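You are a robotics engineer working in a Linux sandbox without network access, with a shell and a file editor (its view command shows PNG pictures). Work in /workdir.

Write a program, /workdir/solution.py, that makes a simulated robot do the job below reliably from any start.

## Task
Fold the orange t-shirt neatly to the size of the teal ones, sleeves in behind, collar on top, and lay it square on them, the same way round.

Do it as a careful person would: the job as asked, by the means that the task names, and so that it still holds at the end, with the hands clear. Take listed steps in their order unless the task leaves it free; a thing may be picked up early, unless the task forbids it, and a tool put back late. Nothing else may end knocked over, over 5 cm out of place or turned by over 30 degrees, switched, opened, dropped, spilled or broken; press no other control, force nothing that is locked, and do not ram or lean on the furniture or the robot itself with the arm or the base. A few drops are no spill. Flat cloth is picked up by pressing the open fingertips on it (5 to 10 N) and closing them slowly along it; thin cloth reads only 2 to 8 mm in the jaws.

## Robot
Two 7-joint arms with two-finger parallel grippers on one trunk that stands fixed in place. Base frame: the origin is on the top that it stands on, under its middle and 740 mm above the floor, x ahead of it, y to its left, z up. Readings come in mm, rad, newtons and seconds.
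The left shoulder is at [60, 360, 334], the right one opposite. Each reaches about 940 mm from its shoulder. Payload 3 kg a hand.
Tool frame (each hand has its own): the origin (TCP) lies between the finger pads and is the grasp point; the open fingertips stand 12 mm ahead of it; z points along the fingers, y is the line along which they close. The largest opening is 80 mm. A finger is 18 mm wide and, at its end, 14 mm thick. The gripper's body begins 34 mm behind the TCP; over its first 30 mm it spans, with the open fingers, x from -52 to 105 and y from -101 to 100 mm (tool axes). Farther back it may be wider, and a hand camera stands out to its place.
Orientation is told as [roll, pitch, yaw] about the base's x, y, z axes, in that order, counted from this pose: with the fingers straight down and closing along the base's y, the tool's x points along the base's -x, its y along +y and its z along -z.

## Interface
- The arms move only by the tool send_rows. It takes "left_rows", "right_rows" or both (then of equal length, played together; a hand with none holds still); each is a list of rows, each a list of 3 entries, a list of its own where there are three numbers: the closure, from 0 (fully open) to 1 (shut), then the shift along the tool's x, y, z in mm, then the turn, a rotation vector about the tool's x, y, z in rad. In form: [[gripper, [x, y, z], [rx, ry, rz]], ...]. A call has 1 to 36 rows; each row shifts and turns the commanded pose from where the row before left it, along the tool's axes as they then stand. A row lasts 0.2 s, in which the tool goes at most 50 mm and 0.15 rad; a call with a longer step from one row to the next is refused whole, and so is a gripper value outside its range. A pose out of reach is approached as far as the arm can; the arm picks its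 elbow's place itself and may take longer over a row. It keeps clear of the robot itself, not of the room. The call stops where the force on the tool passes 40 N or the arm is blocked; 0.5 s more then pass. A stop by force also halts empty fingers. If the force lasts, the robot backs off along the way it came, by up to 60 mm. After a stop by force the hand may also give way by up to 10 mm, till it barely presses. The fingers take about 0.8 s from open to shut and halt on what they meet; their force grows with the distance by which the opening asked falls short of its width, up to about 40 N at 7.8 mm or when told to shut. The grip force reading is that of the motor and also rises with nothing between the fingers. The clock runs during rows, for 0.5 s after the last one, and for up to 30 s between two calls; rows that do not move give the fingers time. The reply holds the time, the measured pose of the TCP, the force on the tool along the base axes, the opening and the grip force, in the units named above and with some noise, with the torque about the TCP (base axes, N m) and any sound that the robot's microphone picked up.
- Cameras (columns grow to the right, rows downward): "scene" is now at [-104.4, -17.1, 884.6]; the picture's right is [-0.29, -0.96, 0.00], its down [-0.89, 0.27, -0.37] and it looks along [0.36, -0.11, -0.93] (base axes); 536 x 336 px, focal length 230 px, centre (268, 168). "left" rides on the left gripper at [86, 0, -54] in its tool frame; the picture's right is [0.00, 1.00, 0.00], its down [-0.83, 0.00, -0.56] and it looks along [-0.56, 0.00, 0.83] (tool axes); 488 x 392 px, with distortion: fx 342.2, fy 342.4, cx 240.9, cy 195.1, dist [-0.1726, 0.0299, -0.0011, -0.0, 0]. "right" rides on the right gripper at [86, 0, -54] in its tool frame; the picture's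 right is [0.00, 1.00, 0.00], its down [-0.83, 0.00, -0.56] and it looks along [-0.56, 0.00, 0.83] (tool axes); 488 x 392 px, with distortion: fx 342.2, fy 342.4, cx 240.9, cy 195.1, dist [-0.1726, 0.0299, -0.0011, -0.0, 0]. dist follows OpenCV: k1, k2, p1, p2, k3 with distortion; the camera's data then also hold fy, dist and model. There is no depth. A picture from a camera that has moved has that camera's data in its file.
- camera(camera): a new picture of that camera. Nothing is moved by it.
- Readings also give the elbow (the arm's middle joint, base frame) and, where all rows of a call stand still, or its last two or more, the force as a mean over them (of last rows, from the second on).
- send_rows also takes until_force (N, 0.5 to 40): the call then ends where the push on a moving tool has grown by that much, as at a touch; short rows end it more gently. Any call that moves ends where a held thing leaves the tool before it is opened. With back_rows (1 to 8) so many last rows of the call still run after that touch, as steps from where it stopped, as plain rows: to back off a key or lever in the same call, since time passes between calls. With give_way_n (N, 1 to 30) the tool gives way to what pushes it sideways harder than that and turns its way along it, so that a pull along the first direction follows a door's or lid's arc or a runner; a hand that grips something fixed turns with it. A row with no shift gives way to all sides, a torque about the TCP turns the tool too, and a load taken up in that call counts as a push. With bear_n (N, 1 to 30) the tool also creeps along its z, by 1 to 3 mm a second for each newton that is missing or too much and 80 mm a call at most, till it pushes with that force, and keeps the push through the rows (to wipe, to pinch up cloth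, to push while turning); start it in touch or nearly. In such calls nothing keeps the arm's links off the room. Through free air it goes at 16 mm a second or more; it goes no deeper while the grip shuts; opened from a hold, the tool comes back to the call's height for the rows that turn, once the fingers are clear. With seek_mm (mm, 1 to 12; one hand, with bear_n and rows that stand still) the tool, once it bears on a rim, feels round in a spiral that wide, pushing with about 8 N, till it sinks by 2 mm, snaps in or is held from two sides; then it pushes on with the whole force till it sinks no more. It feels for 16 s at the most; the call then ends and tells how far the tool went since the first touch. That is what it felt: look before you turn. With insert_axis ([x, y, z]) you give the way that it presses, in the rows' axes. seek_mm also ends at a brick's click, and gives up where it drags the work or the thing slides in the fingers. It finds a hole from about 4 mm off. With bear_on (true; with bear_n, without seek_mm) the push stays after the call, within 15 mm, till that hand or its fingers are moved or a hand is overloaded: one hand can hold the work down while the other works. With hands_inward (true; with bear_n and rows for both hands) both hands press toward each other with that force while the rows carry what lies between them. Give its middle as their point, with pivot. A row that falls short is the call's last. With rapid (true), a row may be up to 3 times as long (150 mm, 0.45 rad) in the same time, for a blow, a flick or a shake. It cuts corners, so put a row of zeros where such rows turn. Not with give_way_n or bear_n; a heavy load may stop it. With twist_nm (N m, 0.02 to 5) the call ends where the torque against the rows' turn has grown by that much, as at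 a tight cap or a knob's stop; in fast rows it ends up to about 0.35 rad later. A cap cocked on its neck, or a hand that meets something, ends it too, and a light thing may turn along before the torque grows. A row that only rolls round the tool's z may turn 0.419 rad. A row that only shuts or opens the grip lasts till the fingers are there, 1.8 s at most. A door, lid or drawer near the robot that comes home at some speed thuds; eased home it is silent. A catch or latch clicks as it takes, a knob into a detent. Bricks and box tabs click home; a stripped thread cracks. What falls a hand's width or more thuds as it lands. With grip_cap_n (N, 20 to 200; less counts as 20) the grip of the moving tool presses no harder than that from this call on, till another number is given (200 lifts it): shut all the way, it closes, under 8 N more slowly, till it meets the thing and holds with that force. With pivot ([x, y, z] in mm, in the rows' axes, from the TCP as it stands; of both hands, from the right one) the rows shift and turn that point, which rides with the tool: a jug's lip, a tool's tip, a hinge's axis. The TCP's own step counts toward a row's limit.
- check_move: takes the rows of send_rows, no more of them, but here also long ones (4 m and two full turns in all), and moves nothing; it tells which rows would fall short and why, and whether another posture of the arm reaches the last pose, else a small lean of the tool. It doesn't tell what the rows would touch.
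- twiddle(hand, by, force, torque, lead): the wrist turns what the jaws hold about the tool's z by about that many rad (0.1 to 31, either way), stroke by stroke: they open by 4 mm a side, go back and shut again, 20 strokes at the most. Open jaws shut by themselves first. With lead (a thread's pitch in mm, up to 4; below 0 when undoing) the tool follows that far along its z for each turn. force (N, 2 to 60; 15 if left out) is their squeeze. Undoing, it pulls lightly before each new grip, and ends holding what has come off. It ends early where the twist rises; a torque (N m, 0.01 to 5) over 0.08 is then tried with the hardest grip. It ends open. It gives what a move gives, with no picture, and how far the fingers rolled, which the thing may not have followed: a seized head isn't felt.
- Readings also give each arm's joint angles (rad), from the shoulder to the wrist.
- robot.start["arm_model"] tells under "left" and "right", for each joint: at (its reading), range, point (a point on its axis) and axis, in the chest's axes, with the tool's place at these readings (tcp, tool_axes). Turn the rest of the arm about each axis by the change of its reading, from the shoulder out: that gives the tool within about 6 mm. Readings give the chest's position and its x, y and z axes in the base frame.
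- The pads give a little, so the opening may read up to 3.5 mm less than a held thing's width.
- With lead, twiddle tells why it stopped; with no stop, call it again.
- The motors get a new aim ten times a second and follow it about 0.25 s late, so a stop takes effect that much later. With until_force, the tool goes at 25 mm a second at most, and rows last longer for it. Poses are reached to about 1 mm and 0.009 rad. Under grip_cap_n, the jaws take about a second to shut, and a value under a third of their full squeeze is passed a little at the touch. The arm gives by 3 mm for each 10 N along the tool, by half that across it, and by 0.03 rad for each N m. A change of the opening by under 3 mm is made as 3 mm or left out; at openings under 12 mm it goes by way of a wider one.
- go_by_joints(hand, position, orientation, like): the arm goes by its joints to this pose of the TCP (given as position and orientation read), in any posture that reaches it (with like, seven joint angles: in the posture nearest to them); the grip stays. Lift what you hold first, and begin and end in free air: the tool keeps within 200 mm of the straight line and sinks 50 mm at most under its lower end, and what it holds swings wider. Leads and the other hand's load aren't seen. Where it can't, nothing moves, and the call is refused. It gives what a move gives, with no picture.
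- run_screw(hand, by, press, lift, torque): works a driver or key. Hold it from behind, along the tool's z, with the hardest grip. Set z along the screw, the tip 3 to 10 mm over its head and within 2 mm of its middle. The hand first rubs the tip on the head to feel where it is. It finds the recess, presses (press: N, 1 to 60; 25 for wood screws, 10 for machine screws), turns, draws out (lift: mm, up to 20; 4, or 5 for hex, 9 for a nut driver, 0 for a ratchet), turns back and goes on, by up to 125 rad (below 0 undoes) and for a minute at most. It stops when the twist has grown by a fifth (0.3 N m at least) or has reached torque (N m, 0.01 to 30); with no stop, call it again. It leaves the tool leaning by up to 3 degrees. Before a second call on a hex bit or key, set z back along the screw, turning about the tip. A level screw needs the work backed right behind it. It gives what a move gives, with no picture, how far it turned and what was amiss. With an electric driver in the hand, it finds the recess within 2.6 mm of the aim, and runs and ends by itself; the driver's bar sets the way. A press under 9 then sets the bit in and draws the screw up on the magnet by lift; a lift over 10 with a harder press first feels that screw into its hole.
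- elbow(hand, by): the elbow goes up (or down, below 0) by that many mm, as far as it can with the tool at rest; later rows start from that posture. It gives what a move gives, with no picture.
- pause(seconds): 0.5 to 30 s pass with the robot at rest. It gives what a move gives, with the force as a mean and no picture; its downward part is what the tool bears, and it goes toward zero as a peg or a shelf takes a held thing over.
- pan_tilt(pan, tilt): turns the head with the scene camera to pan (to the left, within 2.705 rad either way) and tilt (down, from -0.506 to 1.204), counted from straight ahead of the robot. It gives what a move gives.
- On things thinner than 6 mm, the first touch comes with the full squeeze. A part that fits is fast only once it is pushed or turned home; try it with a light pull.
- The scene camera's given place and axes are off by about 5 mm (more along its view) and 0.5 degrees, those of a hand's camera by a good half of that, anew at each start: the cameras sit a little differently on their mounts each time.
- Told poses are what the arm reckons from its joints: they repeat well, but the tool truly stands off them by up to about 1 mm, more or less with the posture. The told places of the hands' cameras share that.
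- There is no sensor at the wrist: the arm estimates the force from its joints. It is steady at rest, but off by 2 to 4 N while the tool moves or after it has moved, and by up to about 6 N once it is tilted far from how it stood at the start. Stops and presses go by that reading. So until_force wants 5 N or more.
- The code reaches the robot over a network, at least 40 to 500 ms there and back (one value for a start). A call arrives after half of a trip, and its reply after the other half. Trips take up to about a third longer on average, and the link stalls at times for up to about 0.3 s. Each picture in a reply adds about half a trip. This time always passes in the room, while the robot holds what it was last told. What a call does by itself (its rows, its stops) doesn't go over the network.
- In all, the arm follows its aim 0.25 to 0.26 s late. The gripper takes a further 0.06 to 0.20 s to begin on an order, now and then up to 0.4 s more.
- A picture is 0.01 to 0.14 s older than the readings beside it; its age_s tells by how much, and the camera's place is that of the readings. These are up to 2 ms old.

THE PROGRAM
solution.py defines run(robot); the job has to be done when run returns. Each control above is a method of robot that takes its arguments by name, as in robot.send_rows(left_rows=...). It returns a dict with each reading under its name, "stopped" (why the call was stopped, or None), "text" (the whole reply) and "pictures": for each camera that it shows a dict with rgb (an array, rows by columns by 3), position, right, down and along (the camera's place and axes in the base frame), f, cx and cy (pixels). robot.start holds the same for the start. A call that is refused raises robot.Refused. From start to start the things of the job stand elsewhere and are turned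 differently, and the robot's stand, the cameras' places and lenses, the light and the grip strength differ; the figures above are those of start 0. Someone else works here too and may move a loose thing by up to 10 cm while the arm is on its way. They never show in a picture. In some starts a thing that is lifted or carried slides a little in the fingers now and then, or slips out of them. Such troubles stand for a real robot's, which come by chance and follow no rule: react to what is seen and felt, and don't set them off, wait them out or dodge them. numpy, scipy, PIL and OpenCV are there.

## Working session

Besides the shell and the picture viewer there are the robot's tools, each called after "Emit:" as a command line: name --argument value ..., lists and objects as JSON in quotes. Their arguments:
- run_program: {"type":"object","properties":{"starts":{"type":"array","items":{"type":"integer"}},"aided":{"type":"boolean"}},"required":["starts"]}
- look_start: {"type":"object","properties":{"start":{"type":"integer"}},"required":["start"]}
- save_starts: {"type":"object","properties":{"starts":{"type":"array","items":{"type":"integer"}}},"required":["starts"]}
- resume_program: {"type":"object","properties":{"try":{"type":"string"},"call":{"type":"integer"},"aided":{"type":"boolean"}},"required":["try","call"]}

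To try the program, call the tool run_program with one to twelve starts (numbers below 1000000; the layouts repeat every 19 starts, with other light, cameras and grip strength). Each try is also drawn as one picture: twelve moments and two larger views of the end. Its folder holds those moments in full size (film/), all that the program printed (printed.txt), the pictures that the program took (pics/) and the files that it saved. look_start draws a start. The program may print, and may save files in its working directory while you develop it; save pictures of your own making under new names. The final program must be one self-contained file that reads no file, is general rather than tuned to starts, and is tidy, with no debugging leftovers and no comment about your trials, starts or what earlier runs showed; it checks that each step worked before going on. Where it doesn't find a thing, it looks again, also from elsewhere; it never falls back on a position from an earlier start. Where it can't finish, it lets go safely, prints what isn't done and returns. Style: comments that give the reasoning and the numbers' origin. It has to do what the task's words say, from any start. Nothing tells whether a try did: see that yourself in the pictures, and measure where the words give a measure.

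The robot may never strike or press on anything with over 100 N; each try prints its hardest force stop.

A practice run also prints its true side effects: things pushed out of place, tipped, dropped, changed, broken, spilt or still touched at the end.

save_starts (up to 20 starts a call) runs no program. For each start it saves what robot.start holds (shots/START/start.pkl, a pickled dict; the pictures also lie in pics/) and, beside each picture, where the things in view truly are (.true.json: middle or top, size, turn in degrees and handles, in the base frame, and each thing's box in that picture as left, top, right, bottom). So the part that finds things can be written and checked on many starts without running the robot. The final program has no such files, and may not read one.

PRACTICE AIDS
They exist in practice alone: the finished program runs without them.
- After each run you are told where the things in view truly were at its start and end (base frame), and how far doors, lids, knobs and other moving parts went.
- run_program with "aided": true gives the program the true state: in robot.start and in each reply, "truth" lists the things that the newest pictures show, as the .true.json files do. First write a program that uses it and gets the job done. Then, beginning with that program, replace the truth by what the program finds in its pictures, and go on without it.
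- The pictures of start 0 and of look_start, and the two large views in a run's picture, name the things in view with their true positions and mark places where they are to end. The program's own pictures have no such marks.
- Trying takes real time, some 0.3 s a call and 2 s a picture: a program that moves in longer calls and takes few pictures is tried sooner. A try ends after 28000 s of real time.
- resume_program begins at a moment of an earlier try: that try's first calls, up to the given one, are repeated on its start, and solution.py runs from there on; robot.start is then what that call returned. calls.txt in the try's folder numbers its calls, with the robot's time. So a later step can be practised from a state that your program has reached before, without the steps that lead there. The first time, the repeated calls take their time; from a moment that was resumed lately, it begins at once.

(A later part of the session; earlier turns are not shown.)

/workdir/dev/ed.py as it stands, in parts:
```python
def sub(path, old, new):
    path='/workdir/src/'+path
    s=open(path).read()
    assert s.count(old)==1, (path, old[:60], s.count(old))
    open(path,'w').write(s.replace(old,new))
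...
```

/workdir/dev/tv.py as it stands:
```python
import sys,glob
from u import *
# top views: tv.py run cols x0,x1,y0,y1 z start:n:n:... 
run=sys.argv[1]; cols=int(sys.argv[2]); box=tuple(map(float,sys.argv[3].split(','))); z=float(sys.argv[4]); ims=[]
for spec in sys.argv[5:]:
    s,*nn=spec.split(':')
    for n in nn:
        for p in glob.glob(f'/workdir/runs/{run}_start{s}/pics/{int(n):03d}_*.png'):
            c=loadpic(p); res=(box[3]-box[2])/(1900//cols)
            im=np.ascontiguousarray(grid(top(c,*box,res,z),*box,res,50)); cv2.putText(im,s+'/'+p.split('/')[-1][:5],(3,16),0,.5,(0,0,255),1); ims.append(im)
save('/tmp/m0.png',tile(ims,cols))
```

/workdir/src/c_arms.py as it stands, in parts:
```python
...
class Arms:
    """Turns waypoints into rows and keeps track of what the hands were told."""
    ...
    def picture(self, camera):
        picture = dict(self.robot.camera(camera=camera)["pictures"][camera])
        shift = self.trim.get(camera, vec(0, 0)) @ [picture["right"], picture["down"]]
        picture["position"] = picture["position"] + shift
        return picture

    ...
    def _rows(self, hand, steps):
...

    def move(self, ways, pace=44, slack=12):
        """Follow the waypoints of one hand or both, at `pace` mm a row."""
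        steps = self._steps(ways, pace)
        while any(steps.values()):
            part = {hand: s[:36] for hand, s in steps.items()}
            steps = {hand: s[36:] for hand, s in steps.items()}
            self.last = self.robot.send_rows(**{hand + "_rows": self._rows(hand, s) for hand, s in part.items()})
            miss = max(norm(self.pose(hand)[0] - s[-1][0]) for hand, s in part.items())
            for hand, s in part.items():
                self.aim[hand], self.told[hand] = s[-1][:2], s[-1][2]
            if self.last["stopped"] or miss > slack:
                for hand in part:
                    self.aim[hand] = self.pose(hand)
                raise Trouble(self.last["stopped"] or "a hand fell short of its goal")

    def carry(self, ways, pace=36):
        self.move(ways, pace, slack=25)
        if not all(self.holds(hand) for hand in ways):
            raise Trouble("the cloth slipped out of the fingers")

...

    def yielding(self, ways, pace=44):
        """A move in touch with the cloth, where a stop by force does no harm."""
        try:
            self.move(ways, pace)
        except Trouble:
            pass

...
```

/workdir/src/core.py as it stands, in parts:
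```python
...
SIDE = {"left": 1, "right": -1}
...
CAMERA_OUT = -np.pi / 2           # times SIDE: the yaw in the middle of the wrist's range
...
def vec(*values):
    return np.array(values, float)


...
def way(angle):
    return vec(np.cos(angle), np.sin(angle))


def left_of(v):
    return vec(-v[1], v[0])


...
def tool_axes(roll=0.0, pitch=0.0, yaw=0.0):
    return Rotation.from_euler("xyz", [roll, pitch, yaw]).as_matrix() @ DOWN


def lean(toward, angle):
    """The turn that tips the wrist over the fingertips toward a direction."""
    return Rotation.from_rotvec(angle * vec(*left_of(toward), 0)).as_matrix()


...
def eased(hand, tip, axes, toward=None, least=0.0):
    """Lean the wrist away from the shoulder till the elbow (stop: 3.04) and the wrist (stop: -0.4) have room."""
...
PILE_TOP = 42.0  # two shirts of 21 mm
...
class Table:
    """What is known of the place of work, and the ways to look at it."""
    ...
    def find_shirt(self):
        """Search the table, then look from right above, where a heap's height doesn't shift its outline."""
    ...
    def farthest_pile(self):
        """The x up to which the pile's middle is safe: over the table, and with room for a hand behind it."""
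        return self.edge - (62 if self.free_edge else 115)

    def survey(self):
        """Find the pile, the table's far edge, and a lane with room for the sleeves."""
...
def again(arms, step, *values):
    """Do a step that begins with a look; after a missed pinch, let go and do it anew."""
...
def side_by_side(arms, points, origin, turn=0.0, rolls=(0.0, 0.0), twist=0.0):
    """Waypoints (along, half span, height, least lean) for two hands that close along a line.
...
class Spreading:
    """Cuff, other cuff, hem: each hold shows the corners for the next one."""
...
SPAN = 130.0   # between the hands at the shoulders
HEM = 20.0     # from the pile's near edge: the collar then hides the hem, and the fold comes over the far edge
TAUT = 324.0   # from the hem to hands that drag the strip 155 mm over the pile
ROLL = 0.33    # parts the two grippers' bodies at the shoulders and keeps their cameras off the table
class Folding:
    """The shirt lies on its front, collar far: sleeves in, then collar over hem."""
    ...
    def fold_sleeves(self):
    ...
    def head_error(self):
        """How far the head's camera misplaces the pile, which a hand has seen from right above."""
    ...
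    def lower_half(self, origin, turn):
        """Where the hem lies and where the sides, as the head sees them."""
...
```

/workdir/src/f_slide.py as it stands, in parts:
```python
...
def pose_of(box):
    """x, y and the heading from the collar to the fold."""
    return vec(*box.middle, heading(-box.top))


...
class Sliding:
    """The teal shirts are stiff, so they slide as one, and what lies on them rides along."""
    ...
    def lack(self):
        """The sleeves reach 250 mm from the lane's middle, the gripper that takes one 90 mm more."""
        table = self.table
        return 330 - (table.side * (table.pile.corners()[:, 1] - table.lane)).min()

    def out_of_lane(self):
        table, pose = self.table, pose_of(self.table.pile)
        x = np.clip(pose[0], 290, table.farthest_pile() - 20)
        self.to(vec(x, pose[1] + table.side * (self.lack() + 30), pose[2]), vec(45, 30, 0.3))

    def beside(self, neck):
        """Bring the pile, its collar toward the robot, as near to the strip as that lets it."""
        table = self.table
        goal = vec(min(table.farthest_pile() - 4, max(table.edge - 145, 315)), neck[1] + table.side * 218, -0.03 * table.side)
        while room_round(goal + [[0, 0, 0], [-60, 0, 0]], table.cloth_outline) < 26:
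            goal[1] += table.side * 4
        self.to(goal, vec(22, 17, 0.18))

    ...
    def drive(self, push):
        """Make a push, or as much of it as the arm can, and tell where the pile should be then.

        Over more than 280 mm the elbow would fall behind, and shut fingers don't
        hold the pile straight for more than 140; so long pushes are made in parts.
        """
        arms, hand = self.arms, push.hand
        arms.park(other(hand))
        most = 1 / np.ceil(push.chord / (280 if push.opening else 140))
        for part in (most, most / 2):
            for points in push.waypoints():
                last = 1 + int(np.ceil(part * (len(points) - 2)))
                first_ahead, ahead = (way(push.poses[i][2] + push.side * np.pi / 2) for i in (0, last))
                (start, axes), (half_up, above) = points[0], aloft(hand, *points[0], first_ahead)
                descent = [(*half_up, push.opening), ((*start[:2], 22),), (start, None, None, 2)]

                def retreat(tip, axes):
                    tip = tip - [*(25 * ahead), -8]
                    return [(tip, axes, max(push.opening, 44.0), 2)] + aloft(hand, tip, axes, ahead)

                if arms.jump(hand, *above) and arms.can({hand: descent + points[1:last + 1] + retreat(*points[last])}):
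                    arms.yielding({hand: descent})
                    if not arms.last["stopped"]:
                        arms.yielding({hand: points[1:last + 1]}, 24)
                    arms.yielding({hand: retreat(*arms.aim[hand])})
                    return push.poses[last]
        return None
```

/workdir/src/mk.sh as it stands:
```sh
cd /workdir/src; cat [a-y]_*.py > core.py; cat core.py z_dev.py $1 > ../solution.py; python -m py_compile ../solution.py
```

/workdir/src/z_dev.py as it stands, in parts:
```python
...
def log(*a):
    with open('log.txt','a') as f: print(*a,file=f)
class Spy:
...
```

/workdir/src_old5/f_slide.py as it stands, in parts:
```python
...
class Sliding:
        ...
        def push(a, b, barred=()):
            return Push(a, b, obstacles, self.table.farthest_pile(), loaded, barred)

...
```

View /workdir/runs/065_start79/film.png

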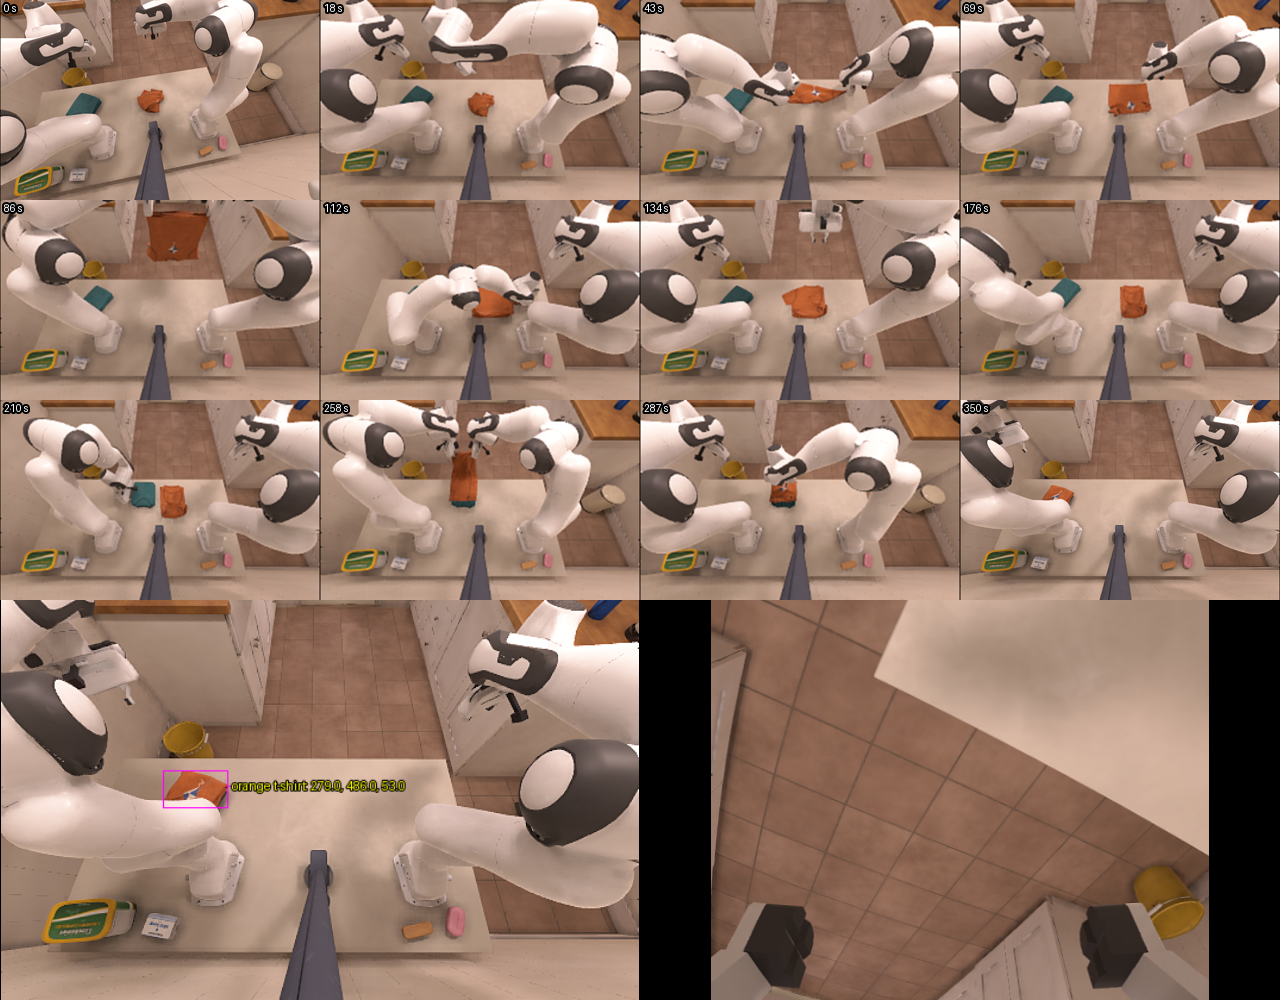

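```bash
cd /workdir/dev; cat sc.py u.py; for s in 76 77 78 79 84 85 89 90 91 93; do echo $s $(ls ../runs/065_start$s/pics/ | grep -E 'scene.png' ); grep -B3 "^lower half" ../runs/065_start$s/log.txt | grep -E "^(pic|lower)" | cut -c1-90; done
```

```text
import sys,glob
import cv2,numpy as np
from u import tile,save
# scene crops: sc.py run cols x0,y0,x1,y1 start:first:last ...
run=sys.argv[1]; cols=int(sys.argv[2]); x0,y0,x1,y1=map(int,sys.argv[3].split(',')); ims=[]
for spec in sys.argv[4:]:
    s,a,b=spec.split(':')
    for p in sorted(glob.glob(f'/workdir/runs/{run}_start{s}/pics/*_scene.png')):
        n=int(p.split('/')[-1][:3])
        if int(a)<=n<=int(b):
            im=cv2.imread(p)[y0:y1,x0:x1]; k=1900/cols/(x1-x0)
            im=cv2.resize(im,None,fx=k,fy=k,interpolation=cv2.INTER_CUBIC); cv2.putText(im,f'{s}/{n}',(3,16),0,.5,(255,0,0),1); ims.append(im)
cv2.imwrite('/tmp/m0.png',tile(ims,cols))
import numpy as np, cv2, pickle, json
def project(cam,P):
    P=np.asarray(P,float); d=P-np.array(cam['position'])
    x=d@np.array(cam['right']); y=d@np.array(cam['down']); z=d@np.array(cam['along'])
    zz=np.maximum(z,1e-3); x=x/zz; y=y/zz
    r2=x*x+y*y
    if 'dist' in cam:
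        k1,k2,p1,p2,k3=cam['dist']; k=1+k1*r2+k2*r2*r2+k3*r2**3
        x,y=x*k+2*p1*x*y+p2*(r2+2*x*x), y*k+p1*(r2+2*y*y)+2*p2*x*y
    u=cam['cx']+cam['f']*x; v=cam['cy']+cam.get('fy',cam['f'])*y
    bad=(z<1)|(r2>(1.3 if 'dist' in cam else 9))
    return np.stack([np.where(bad,-1e4,u),np.where(bad,-1e4,v)],-1)
def top(cam,x0,x1,y0,y1,res=2.0,z=0):
    xs=np.arange(x1,x0,-res); ys=np.arange(y1,y0,-res)
    X,Y=np.meshgrid(xs,ys,indexing='ij')
    uv=project(cam,np.stack([X,Y,np.full_like(X,z)],-1)).astype(np.float32)
    return cv2.remap(cam['rgb'],uv[...,0],uv[...,1],cv2.INTER_CUBIC)
def grid(im,x0,x1,y0,y1,res,step=100):
    im=im.copy()
    for x in range(int(np.ceil(x0/step))*step,int(x1),step):
        r=int((x1-x)/res); 
        for y in range(int(np.ceil(y0/step))*step,int(y1),step):
            c=int((y1-y)/res); cv2.drawMarker(im,(c,r),(0,0,255) if (x==0 or y==0) else (255,255,255),cv2.MARKER_CROSS,4,1)
    return im
def loadpic(path):
    cam=json.load(open(path.replace('.png','.json')))
    cam['rgb']=cv2.imread(path)[...,::-1].copy()
    return cam
def save(p,im): cv2.imwrite(p,np.ascontiguousarray(im[...,::-1]))
def tile(ims,n):
    ims=list(ims)
    while len(ims)%n: ims.append(ims[0]*0)
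    return np.vstack([np.hstack(ims[j:j+n]) for j in range(0,len(ims),n)])
76 000_scene.png 013_scene.png 151_scene.png 172_scene.png 176_scene.png
pic scene [[306, 151, 51], [261, 253, 41], [541, 143, 148], [558, 175, 173]] [603.0, 166.0
lower half 26 [-87. 116.]
pic scene [[305, 143, 53], [256, 235, 53], [542, 139, 147], [560, 173, 172]] [603.0, 162.0
lower half 21 [-94. 102.]
77 000_scene.png 012_scene.png 130_scene.png 152_scene.png 156_scene.png
pic scene [[278, 87, 50], [280, 283, 6], [535, 179, 154], [514, 98, 167]] [589.0, 192.0, 2
lower half 37 [-102.  104.]
pic scene [[285, 142, 55], [262, 243, 56], [540, 176, 152], [514, 99, 164]] [589.0, 192.0,
lower half 29 [-90.  87.]
78 000_scene.png 012_scene.png 132_scene.png 154_scene.png
pic scene [[299, 107, 51], [300, 125, 64], [556, 262, 148], [566, 179, 152]] [617.0, 169.0
lower half 35 [-101.   56.]
79 000_scene.png 011_scene.png 145_scene.png 167_scene.png 171_scene.png
pic scene [[285, 86, 57], [285, 242, 8], [536, 106, 156], [543, 143, 160]] [590.0, 126.0, 
lower half 38 [-102.  102.]
pic scene [[282, 92, 57], [286, 238, 9], [535, 106, 156], [543, 143, 161]] [591.0, 127.0, 
lower half 35 [-99.  97.]
84 000_scene.png 012_scene.png 144_scene.png 166_scene.png
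pic scene [[297, 153, 46], [282, 159, 56], [526, 233, 148], [570, 189, 182]] [605.0, 169.0
lower half 27 [-83.  69.]
85 000_scene.png 014_scene.png 150_scene.png 171_scene.png 175_scene.png
pic scene [[304, 93, 54], [278, 265, 16], [562, 151, 141], [536, 42, 123]] [619.0, 166.0, 
lower half 30 [-90. 128.]
pic scene [[295, 89, 54], [274, 219, 55], [566, 147, 141], [533, 44, 125]] [617.0, 166.0, 
lower half 25 [-90.  86.]
89 000_scene.png 012_scene.png 151_scene.png 174_scene.png 178_scene.png 182_scene.png
pic scene [[316, 127, 48], [287, 249, 53], [549, 139, 156], [590, 142, 176]] [617.0, 154.0
lower half 34 [-97. 111.]
pic scene [[319, 150, 54], [284, 239, 55], [550, 138, 155], [591, 140, 174]] [617.0, 153.0
lower half 33 [-100.  103.]
pic scene [[326, 157, 56], [282, 237, 56], [552, 138, 153], [590, 139, 172]] [616.0, 153.0
lower half 30 [-98. 101.]
90 000_scene.png 014_scene.png 167_scene.png 188_scene.png 192_scene.png 196_scene.png 200_scene.png
pic scene [[244, 87, 10], [274, 322, 16], [526, 188, 150], [494, 76, 136]] [571.0, 190.0, 
lower half 22 [-129.  105.]
pic scene [[231, 98, 34], [272, 322, 13], [527, 186, 152], [495, 77, 135]] [570.0, 190.0, 
lower half 20 [-115.  100.]
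pic scene [[233, 132, 63], [266, 315, 51], [527, 186, 151], [493, 78, 135]] [568.0, 191.0,
lower half 21 [-103.  107.]
pic scene [[231, 97, 30], [256, 277, 63], [526, 184, 151], [494, 76, 134]] [568.0, 190.0, 
lower half 22 [-117.   81.]
91 000_scene.png 014_scene.png 153_scene.png 176_scene.png
pic scene [[237, 135, 62], [233, 224, 57], [514, 179, 142], [526, 168, 124]] [568.0, 194.0
lower half 21 [-95.  86.]
93 000_scene.png 013_scene.png 138_scene.png 160_scene.png 165_scene.png 189_scene.png
pic scene [[255, 167, 54], [236, 214, 57], [473, 165, 140], [521, 174, 163]] [562.0, 151.0
lower half 29 [-96.  78.]
```

```bash
cd /workdir/dev; python sc.py 065 7 180,50,290,190 76:172:176 77:152:156 78:154:154 79:167:171 84:166:166 85:171:175 89:174:182 90:188:200 91:176:176 93:160:165
```

```text
(no output)
```

View /tmp/m0.png

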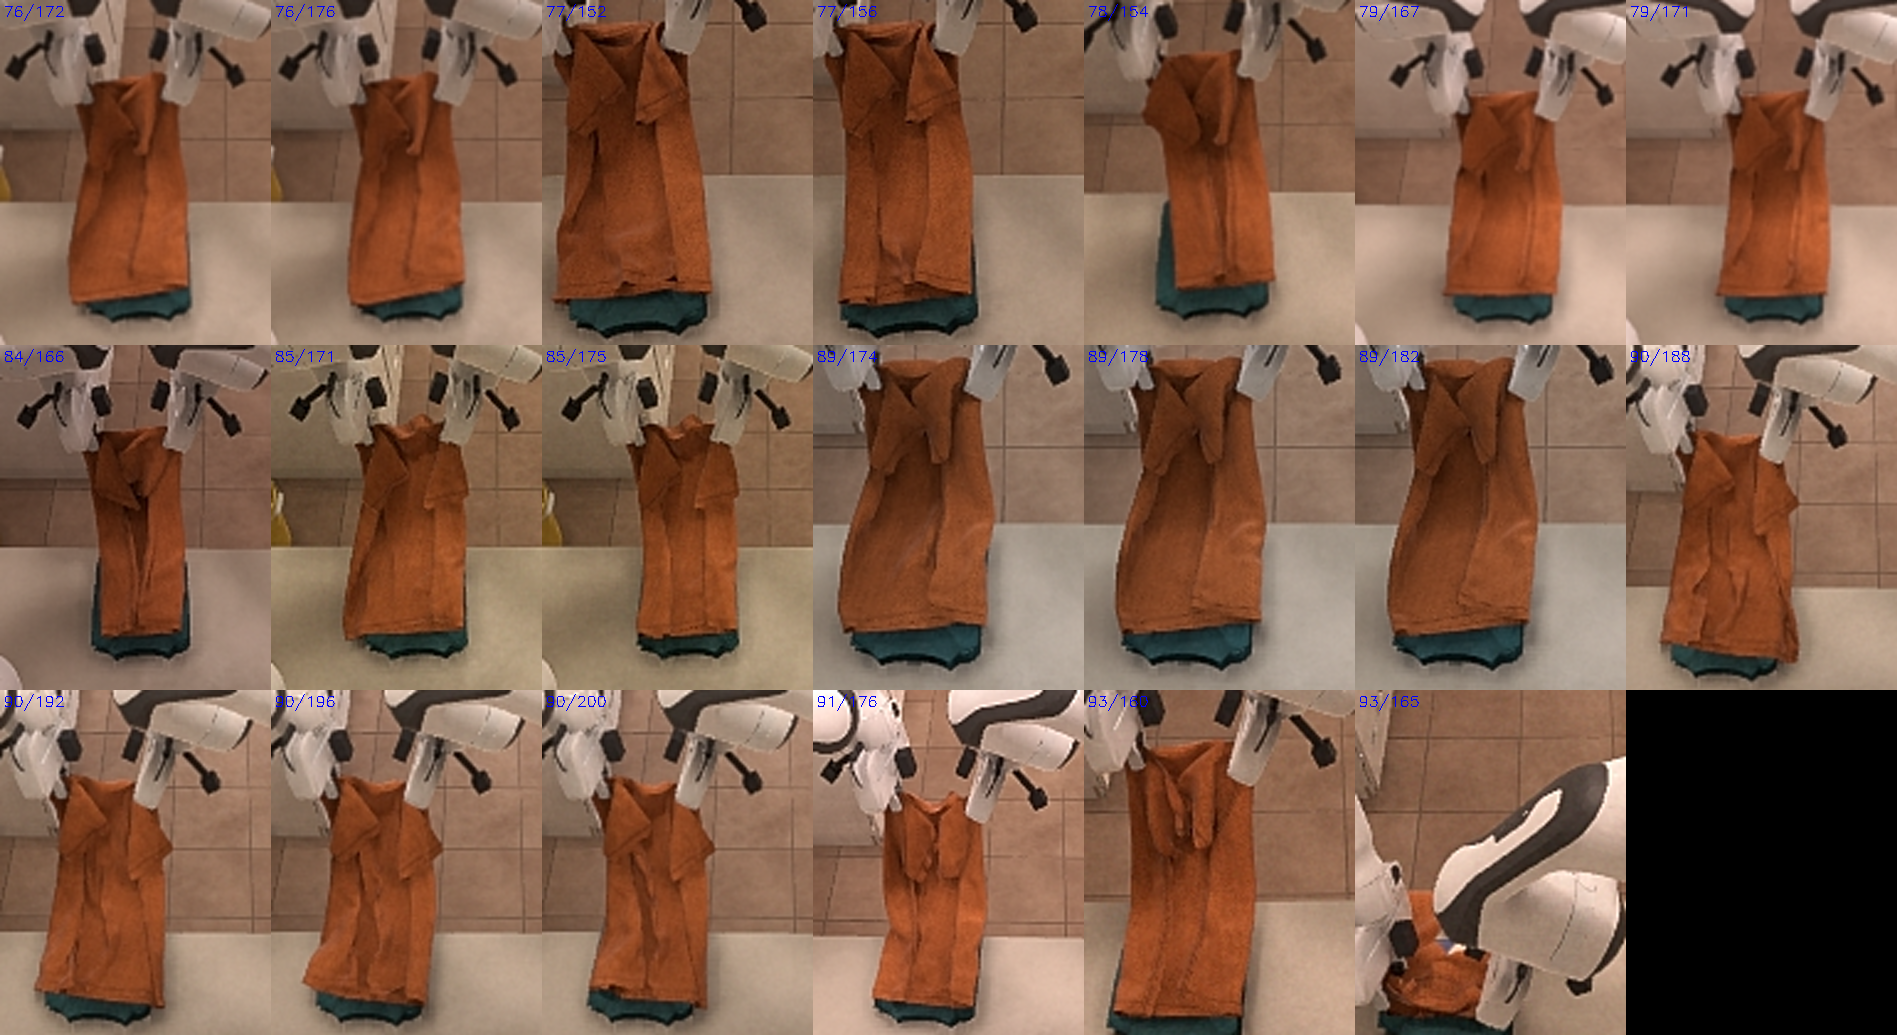

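```bash
cd /workdir; grep -A32 "^head error" runs/065_start93/log.txt | grep -v teal | cut -c1-330; echo; for s in 77 91 90; do echo == $s; grep -A40 "^head error" runs/065_start$s/log.txt | grep -E "^(send|jump)" | cut -c1-200 | tail -n +9 | head -12; done
```

```text
head error [-7.08186481  1.78604275] 38008.0
jump t=218.5 r=1264 r [371 -73 440] F-6 g63.8 u-33 q[ 0.8 -0.1 -0.2  1.9  0.3  1.9  0.6] 
pic right [[177, -113, 34], [187, -9, 35], [267, -70, 25], [285, -21, 19]] [381.0, -45.0, 2.0] 0.31 84.0
collar [389.02222222 -45.51441527] 0.059928155121207964 1.1355973699503112 (None, None)
jump t=222.6 r=1270 r [ 361 -202  140] F-2 g63.8 u-67 q[ 0.7 -0.2 -0.4  2.9  0.5  0.6 -1.7] 
jump t=225.2 r=1273 l [348  17 130] F-2 g79.8 u6 q[ 0.7  0.1  0.2  2.6 -0.   0.5 -0.6] 
pic left [[177, -113, 34], [187, -9, 35], [267, -70, 25], [285, -21, 19]] [381.0, -45.0, 2.0] 0.31 84.0
send t=226.3 r=1275 l [348  17  75] F-1 g79.8 u45 q[ 0.7  0.2  0.2  2.6 -0.1  0.4 -0.6] 
send t=227.3 r=1280 l [349  17  15] F-0 g73.7 u85 q[ 0.7  0.4  0.1  2.5 -0.2  0.2 -0.5] 
send t=228.7 r=1300 l [348  17   4] F9 g73.7 u92 q[ 0.7  0.4  0.1  2.5 -0.2  0.2 -0.5] 
SHUT 3.1 left joints allow a turn about the tool's z of: [3.84, -3.491]
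send t=231.8 r=1353 l [349  16   5] F10 g4.8 u92 q[ 0.7  0.4  0.1  2.5 -0.2  0.2 -0.5] 
send t=233.4 r=1376 l [348  14  36] F-2 g4.7 u128 q[ 0.1  0.5  0.6  2.7 -0.1 -0.1 -0.8] 
send t=234.7 r=1389 r [ 356 -112   75] F-2 g63.8 u9 q[ 1.   0.1 -0.2  2.7  1.2  0.3 -2.1] 
send t=235.8 r=1400 r [ 356 -113   19] F0 g73.8 u49 q[ 1.   0.3 -0.2  2.6  1.6  0.3 -2.4] 
send t=237.2 r=1414 r [ 356 -113    6] F2 g73.8 u58 q[ 0.9  0.4 -0.2  2.6  1.6  0.3 -2.4] 
send t=238.1 r=1423 r [ 356 -113    5] F6 g73.9 u58 q[ 0.9  0.4 -0.2  2.6  1.6  0.3 -2.4] 
SHUT 2.6 right joints allow a turn about the tool's z of: [4.538, -1.047]
send t=240.7 r=1450 r [ 356 -113    6] F10 g5.6 u58 q[ 0.9  0.4 -0.2  2.6  1.6  0.3 -2.4] 
send t=245.0 r=1495 l [289  20 500] F-1 g4.6 u51 q[-1.3  0.8  2.3  2.2  0.   1.4 -0.3] r [ 289 -110  500] F-4 g5.3 u-143 q[ 0.8 -0.6 -0.2  2.2  0.4  1.7 -0.9] 
send t=247.9 r=1519 l [204 246 481] F0 g4.6 u-31 q[-1.6  1.3  2.5  2.4  0.   1.9 -0.3] r [193 117 482] F-4 g5.3 u-83 q[ 0.9 -0.4  0.1  2.2  0.8  1.2 -0.6] 
send t=249.5 r=1532 l [279 240 387] F-0 g4.6 u-31 q[-1.6  1.3  2.3  2.5 -0.3  1.8 -0.5] r [268 111 387] F-2 g5.3 u-63 q[ 0.8 -0.3  0.1  2.3  0.8  1.  -0.8] 
send t=253.3 r=1569 l [543 216 196] F-2 g4.6 u110 q[-1.1  1.1  1.5  2.1 -0.8  1.3 -0.8] r [533  87 197] F-3 g5.3 u86 q[ 0.7  0.4 -0.   1.9  0.7  0.8 -1.3] 
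pic scene [[255, 167, 54], [236, 214, 57], [473, 165, 140], [521, 174, 163]] [562.0, 151.0, 203.0] 0.39 229.0
lower half 29 [-96.  78.]
send t=255.7 r=1599 l [358 233 153] F-1 g4.6 u2 q[-1.5  1.1  1.6  2.7 -0.9  1.2 -0.7] r [347 104 153] F-2 g5.3 u37 q[ 0.8  0.2  0.1  2.3  1.   0.6 -1.3] 
send t=257.6 r=1664 l [275 240  75] F-1 g4.6 u6 q[-1.5  1.1  1.4  2.8 -1.   1.1 -0.6] r [263 110  75] F-0 g5.3 u59 q[ 0.9  0.3  0.3  2.4  1.4  0.4 -1.6] 
send t=259.9 r=1728 l [262 241  78] F-1 g59.6 u-36 q[-1.7  1.6  1.3  2.8 -1.3  1.6 -0.4] r [245 112  80] F-1 g60.5 u53 q[ 0.9  0.3  0.3  2.4  1.4  0.4 -1.6]  left hand out of reach, approached as far as the arm can: row 4 (row 4: the arm would meet the robot's body; short by 5.0 mm and 0.0 rad)

== 77
send t=202.2 r=1216 r [ 411 -132   76] F-2 g63.7 u25 q[ 0.9  0.2 -0.2  2.6  1.1  0.4 -2.1] 
send t=203.2 r=1227 r [ 411 -132   19] F-1 g73.6 u70 q[ 0.8  0.4 -0.2  2.5  1.4  0.3 -2.4] 
send t=204.5 r=1242 r [ 411 -132    6] F8 g73.6 u76 q[ 0.8  0.4 -0.2  2.5  1.5  0.4 -2.4] 
send t=210.1 r=1335 r [ 412 -132    7] F8 g6.7 u76 q[ 0.8  0.4 -0.2  2.5  1.5  0.4 -2.4] 
send t=215.0 r=1412 l [340   1 500] F-0 g5.3 u-126 q[-0.2 -0.4  0.7  1.9  0.7  1.8 -1. ] r [ 340 -128  500] F-2 g6.2 u-126 q[ 0.7 -0.5 -0.2  2.1  0.4  1.7 -1. ] 
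send t=218.0 r=1439 l [222 225 482] F0 g5.1 u-240 q[-0.2 -0.8  0.3  2.3  0.5  2.2 -1.4] r [230  96 482] F-4 g6.2 u-71 q[ 0.9 -0.3  0.1  2.1  0.8  1.4 -0.7] 
send t=219.8 r=1456 l [298 229 387] F-0 g5.1 u-217 q[-0.2 -0.7  0.4  2.5  0.5  1.8 -1.5] r [306 100 387] F-3 g6.2 u-44 q[ 0.8 -0.2  0.   2.2  0.7  1.2 -0.9] 
send t=223.6 r=1491 l [563 246 196] F-1 g5.1 u50 q[-0.3  0.2  0.5  2.2  0.2  1.  -1.4] r [571 117 197] F-1 g6.2 u123 q[ 0.7  0.6 -0.1  1.6  0.7  1.  -1.3] 
send t=228.3 r=1534 l [206 223 481] F1 g5.1 u-250 q[-0.2 -0.9  0.3  2.4  0.5  2.2 -1.4] r [213  94 482] F-2 g6.2 u-77 q[ 0.9 -0.3  0.1  2.1  0.8  1.4 -0.7] 
send t=230.9 r=1555 l [298 228 387] F-1 g5.1 u-216 q[-0.3 -0.8  0.4  2.5  0.5  1.8 -1.5] r [305 100 387] F-2 g6.2 u-45 q[ 0.8 -0.2  0.   2.2  0.7  1.2 -0.9] 
send t=234.6 r=1593 l [562 246 196] F-0 g5.1 u51 q[-0.4  0.2  0.6  2.2  0.2  1.  -1.4] r [570 117 197] F-1 g6.2 u124 q[ 0.7  0.6 -0.   1.6  0.7  1.  -1.3] 
send t=237.7 r=1666 l [377 234 154] F-0 g5.1 u-65 q[-0.4 -0.2  0.7  2.7  0.5  0.9 -1.6] r [386 106 154] F-1 g6.2 u57 q[ 0.8  0.3  0.1  2.2  0.8  0.8 -1.4] 
== 91
send t=265.9 r=1473 r [305 -97  74] F1 g63.7 u-1 q[ 1.1  0.1 -0.2  2.8  1.3  0.3 -1.9] 
send t=267.1 r=1490 r [305 -97  22] F1 g73.8 u31 q[ 1.1  0.3 -0.2  2.7  1.6  0.4 -2.2] 
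send t=268.7 r=1512 r [305 -97   9] F4 g73.5 u39 q[ 1.1  0.3 -0.2  2.7  1.7  0.4 -2.3] 
send t=270.0 r=1530 r [306 -97   9] F9 g73.1 u39 q[ 1.1  0.3 -0.2  2.7  1.7  0.4 -2.3] 
send t=275.8 r=1625 r [305 -97   7] F4 g5.6 u40 q[ 1.1  0.3 -0.2  2.7  1.7  0.4 -2.3] 
send t=280.5 r=1776 l [243  33 500] F-1 g4.9 u21 q[-1.4  0.8  2.5  2.3  0.1  1.4 -0.3] r [242 -96 500] F-2 g5.2 u-145 q[ 0.9 -0.7 -0.2  2.3  0.4  1.6 -0.7] 
send t=283.8 r=1870 l [210 259 482] F-0 g4.9 u-53 q[-1.7  1.3  2.5  2.4  0.   2.  -0.4] r [202 130 482] F0 g5.2 u-64 q[ 1.  -0.3  0.   2.1  0.8  1.2 -0.6] 
send t=285.6 r=1930 l [286 254 387] F0 g4.9 u-49 q[-1.7  1.2  2.3  2.5 -0.3  1.8 -0.5] r [278 125 387] F2 g5.2 u-46 q[ 1.  -0.2  0.   2.2  0.7  1.  -0.8] 
send t=289.6 r=2028 l [551 237 196] F-0 g4.9 u99 q[-1.2  1.1  1.5  2.1 -0.8  1.3 -0.8] r [543 108 197] F-0 g5.2 u92 q[ 0.8  0.5 -0.1  1.8  0.7  0.9 -1.3] 
send t=292.7 r=2090 l [365 249 154] F1 g4.9 u-10 q[-1.6  1.1  1.7  2.7 -0.8  1.2 -0.7] r [357 120 154] F1 g5.2 u42 q[ 0.9  0.3  0.   2.2  1.   0.6 -1.3] 
send t=294.8 r=2131 l [281 255  75] F1 g5.2 u-13 q[-1.6  1.   1.4  2.8 -1.   1.1 -0.7] r [273 124  75] F0 g5.2 u55 q[ 1.   0.4  0.1  2.3  1.3  0.4 -1.5] 
send t=297.2 r=2167 l [264 255  80] F0 g59.8 u-19 q[-1.6  0.8  1.5  2.9 -0.7  0.9 -0.8] r [256 126  80] F-0 g60.2 u49 q[ 1.   0.3  0.2  2.4  1.3  0.4 -1.5] 
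== 90
send t=274.9 r=1406 r [306 -89  75] F1 g63.8 u0 q[ 1.1  0.1 -0.2  2.8  1.2  0.4 -1.9] 
send t=276.1 r=1417 r [306 -89  22] F-1 g73.9 u33 q[ 1.1  0.3 -0.2  2.7  1.5  0.4 -2.2] 
send t=277.6 r=1433 r [307 -89   9] F4 g73.8 u41 q[ 1.1  0.3 -0.2  2.6  1.6  0.4 -2.3] 
send t=280.6 r=1466 r [307 -90   9] F4 g4.6 u41 q[ 1.1  0.3 -0.2  2.6  1.6  0.4 -2.3] 
send t=285.2 r=1526 l [239  42 501] F-2 g4.2 u16 q[-1.5  0.8  2.5  2.3  0.1  1.4 -0.3] r [238 -88 500] F-1 g4.5 u-141 q[ 0.9 -0.7 -0.2  2.3  0.4  1.6 -0.7] 
send t=288.4 r=1555 l [213 268 482] F0 g4.2 u-58 q[-1.7  1.3  2.5  2.4  0.   2.  -0.4] r [207 139 482] F0 g4.5 u-56 q[ 1.  -0.3  0.   2.1  0.8  1.2 -0.6] 
send t=290.1 r=1570 l [288 265 387] F1 g4.2 u-55 q[-1.7  1.3  2.3  2.5 -0.3  1.8 -0.5] r [282 136 387] F2 g4.5 u-37 q[ 1.  -0.2  0.   2.2  0.7  1.  -0.8] 
send t=294.9 r=1654 l [553 253 197] F2 g4.2 u92 q[-1.2  1.1  1.5  2.1 -0.8  1.3 -0.8] r [547 125 198] F0 g4.5 u99 q[ 0.8  0.5 -0.1  1.7  0.7  0.9 -1.3] 
send t=300.8 r=1808 l [210 268 483] F0 g4.2 u-62 q[-1.7  1.3  2.5  2.4  0.   2.  -0.4] r [205 140 482] F2 g4.5 u-62 q[ 0.9 -0.3  0.1  2.1  0.8  1.2 -0.6] 
send t=302.6 r=1851 l [287 264 388] F0 g4.2 u-56 q[-1.7  1.3  2.3  2.5 -0.3  1.8 -0.5] r [282 137 388] F2 g4.5 u-40 q[ 0.9 -0.2  0.1  2.2  0.7  1.  -0.8] 
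send t=306.5 r=1965 l [553 253 197] F2 g4.2 u92 q[-1.2  1.1  1.5  2.1 -0.8  1.3 -0.8] r [547 125 197] F0 g4.5 u104 q[ 0.7  0.5 -0.1  1.7  0.7  0.9 -1.2] 
send t=311.9 r=2072 l [210 268 483] F3 g4.2 u-101 q[-1.9  1.4  2.5  2.5  0.1  1.9 -0.1] r [204 139 482] F1 g4.5 u-82 q[ 0.9 -0.4  0.1  2.3  1.   1.  -0.4] 
```

```bash
cd /workdir/dev; ls ../runs/065_start83/pics | grep png | tr '\n' ' '; python tv.py 065 4 60,420,-280,280 3 83:$(ls ../runs/065_start83/pics | grep png | cut -c1-3 | awk '$1>70' | tr '\n' ':' | sed 's/:$//')
```

```text
000_left.png 000_right.png 000_scene.png 006_left.png 008_left.png 012_right.png 013_scene.png 014_right.png 016_right.png 018_right.png 019_right.png 023_right.png 032_left.png 036_left.png 049_right.png 055_left.png 071_right.png 076_left.png 084_right.png 086_right.png 092_right.png 095_right.png 103_left.png 105_left.png 107_left.png 113_right.png 114_scene.png 121_right.png 123_right.png 127_right.png 
```

View /tmp/m0.png

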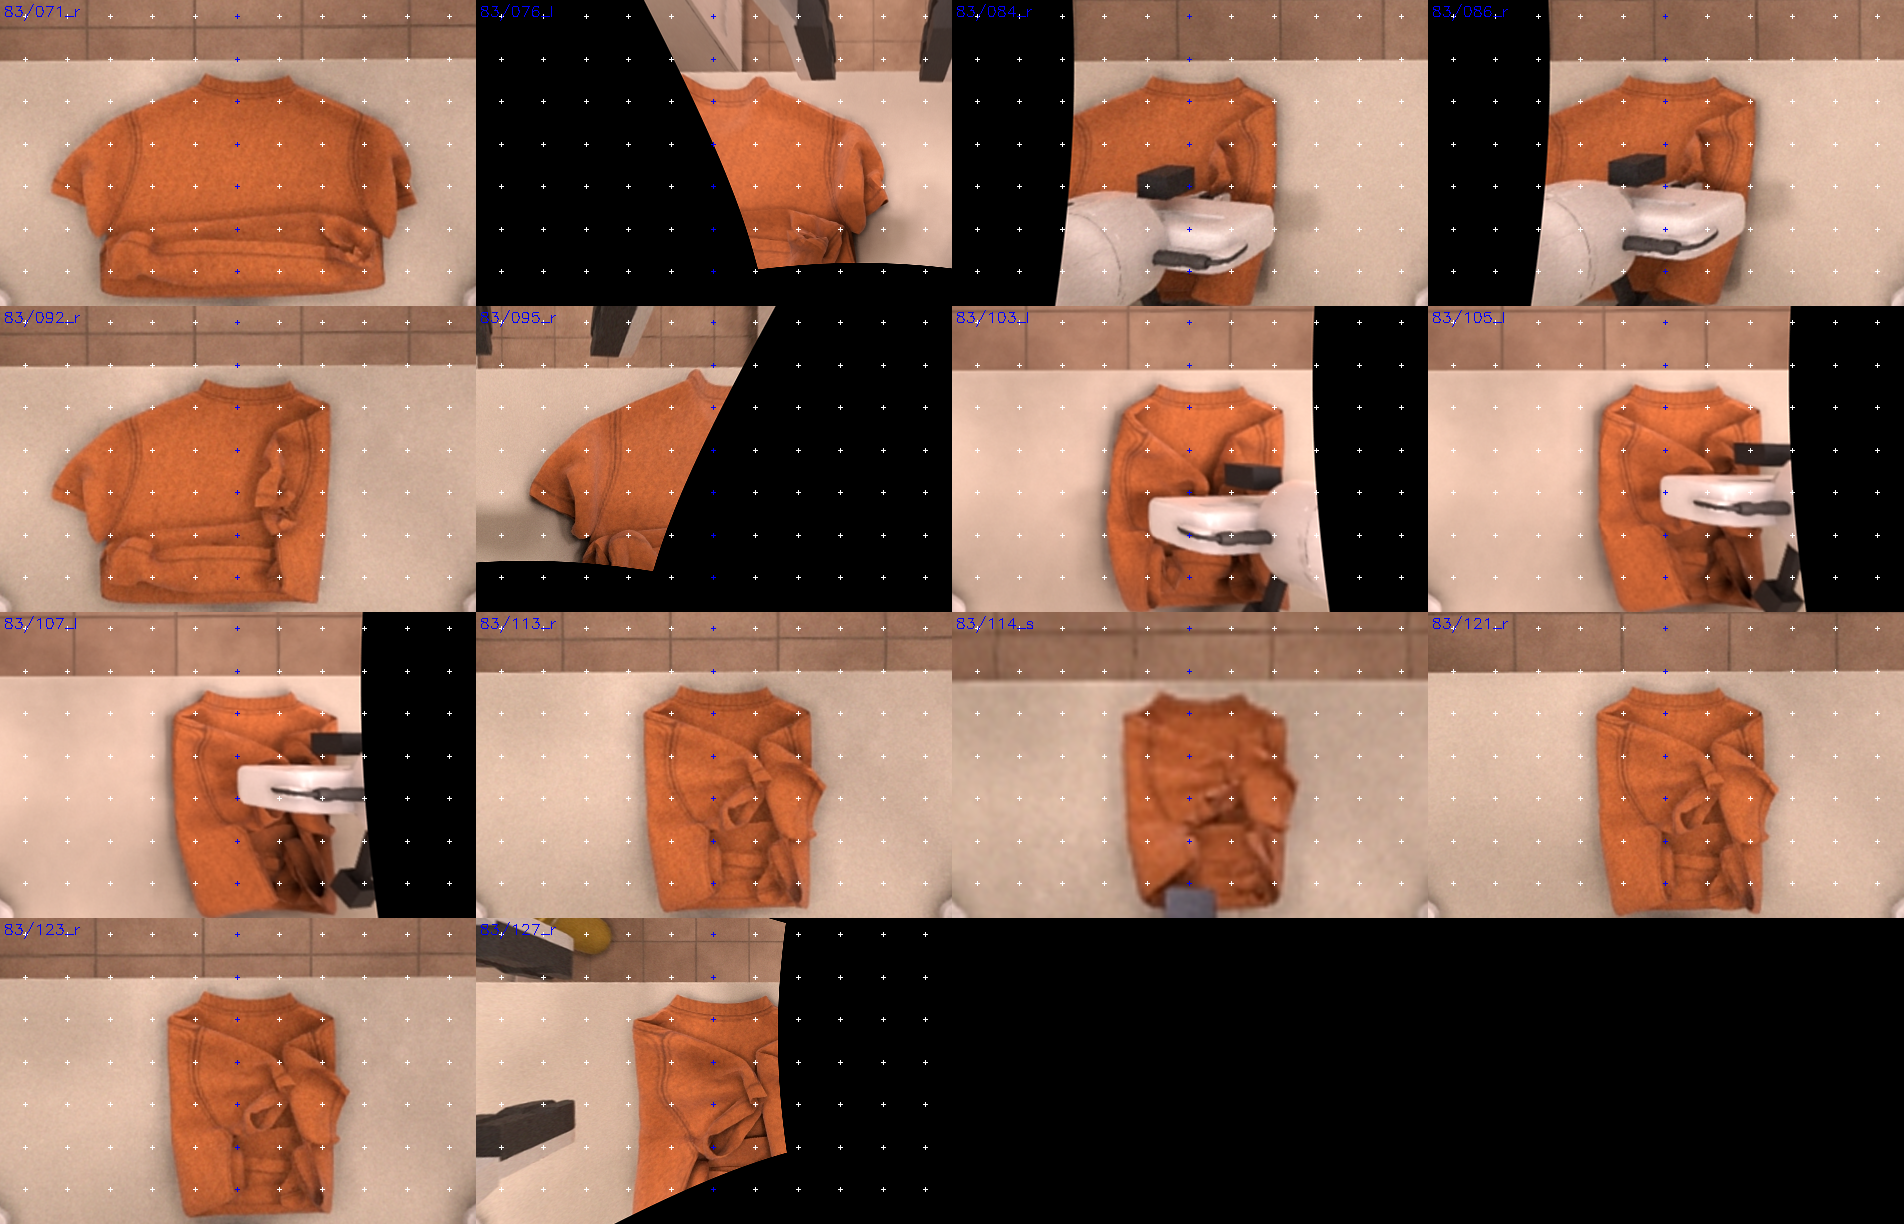

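```bash
cd /workdir; cp -r src src_old8; cd dev; cat ed.py; python - <<'E'
from ed import *
sub('c_arms.py','''    def move(self, ways, pace=44, slack=12):''','''    def move(self, ways, pace=44, slack=12, **options):''')
sub('c_arms.py','''self._rows(hand, s) for hand, s in part.items()})
            miss''','''self._rows(hand, s) for hand, s in part.items()},
                                             **options)
            miss''')
sub('c_arms.py','''    def yielding(self, ways, pace=44):''','''    def yielding(self, ways, pace=44, **options):''')
sub('c_arms.py','''            self.move(ways, pace)
        except''','''            self.move(ways, pace, **options)
        except''')
sub('f_slide.py','''min(table.farthest_pile() - 4, max(table.edge - 145, 315))''','''min(table.farthest_pile() - 4, 345)''')
sub('f_slide.py','''arms.yielding({hand: points[1:last + 1]}, 24)''','''arms.yielding({hand: points[1:last + 1]}, 24, **({"until_force": 18} if push.roll else {}))''')
E
cat > /workdir/src/t11.py <<'E'

def trial(f):
    arms, table = f.arms, f.table
    turn, half = pose_of(table.pile)[2], SPAN / 2
    origin = vec(*(table.pile.middle - table.pile.length / 2 * way(turn)), PILE_TOP)
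    x = arms.aim["left"][0][0]
    arms.carry(side_by_side(arms, [(x - 5, half, 70), (x - 30, half, 270), (max(x - 60, origin[0]), half, 500, 0.45)],
                            (0, f.neck[1], 0), 0.0, (ROLL, ROLL)))
    log('ORIGIN',origin.round(1).tolist(),round(turn,3))
    def follow(points, pace, more=0.0, twist=0.0, dz=0.0, ds=0.0, yaw=0.0):
        rolls = ROLL + more + table.side * vec(-0.13, 0.13)
        ways={h:[] for h in SIDE}
        for x,z,least in points:
            for (h,side),roll in zip(SIDE.items(),rolls):
                ah=way(turn+yaw)
                tip=origin+[*(x*way(turn)+side*(half+ds)*left_of(ah)), z+side*dz/2]
                up=lean(side*left_of(ah),roll)@tool_axes(yaw=turn+yaw+side*(CAMERA_OUT+twist))
                ways[h].append((tip,eased(h,tip,up,way(turn),least)))
        arms.carry(ways,pace)
    def shake(d,n=3):
        ways={h:[(arms.aim[h][0]+k*vec(*d),) for k in [1,-1]*n+[0,0,0,0,0]] for h in SIDE}
        arms.yielding(ways,140,rapid=True)
    V=[('base',{}),('base2',{}),('dz',dict(dz=14)),('more',dict(more=.35)),('twist',dict(twist=.6)),('span',dict(ds=12)),('yaw',dict(yaw=.4)),
       ('shakez',{}),('shakex',{}),('shakey',{})]
    for n,(name,k) in enumerate(V):
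        follow([(250,240,.3),(150, 330, 0.4),(70,400,.5)] * (n > 0) + [(25, 470, 0.6)]*2, 36, **k)
        if name=='shakez': shake((0,0,30))
        if name=='shakex': shake((35,0,0))
        if name=='shakey': shake((0,35,0))
        log('VAR hang',name); arms.picture('scene')
        follow([(10,458,.6)]+[(-5, z, 0.6) for z in (450, 445, 440)]+[(10, 400, 0.55), (70, 345, 0.45)], 30, **k)
        follow([(130,295,.38),(200, 235, 0.3),(270,192,.27), (TAUT + HEM - 8, 155, 0.25)], 26)
        log('VAR lay',name); f.lower_half(origin[:2] + f.error, turn)

def run(robot):
    a=Arms(Spy(robot)); t=Table(a); s=Sliding(a,t); f=Folding(a,t); sp=Spreading(a,t)
    t.survey(); log('edge',t.edge,t.free_edge,t.lane,t.pile.middle)
    try:
        if s.lack()>0:
            t.cloth_outline=t.find_shirt()[1].outline; s.out_of_lane(); log('== out')
        sp.run(); log('== flat')
        f=Folding(a,t)
        try: f.fold_sleeves()
        except Trouble as e:
            if 'fallen' not in str(e): raise
        log('== sleeves')
        s.beside(f.neck); log('== beside')
        f.error=f.head_error()
        again(a,f.take_shoulders); trial(f)
    except Trouble as e:
        log('TROUBLE',e); a.picture('scene')
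E
cd /workdir/src; sh mk.sh t11.py
```

```text
def sub(path, old, new):
    path='/workdir/src/'+path
    s=open(path).read()
    assert s.count(old)==1, (path, old[:60], s.count(old))
    open(path,'w').write(s.replace(old,new))
def between(path, start, end, new):
    path='/workdir/src/'+path
    s=open(path).read()
    assert s.count(start)==1, (path,start,s.count(start))
    i=s.index(start); j=s.index(end,i+1) if end else len(s)
    open(path,'w').write(s[:i]+new+s[j:])
```

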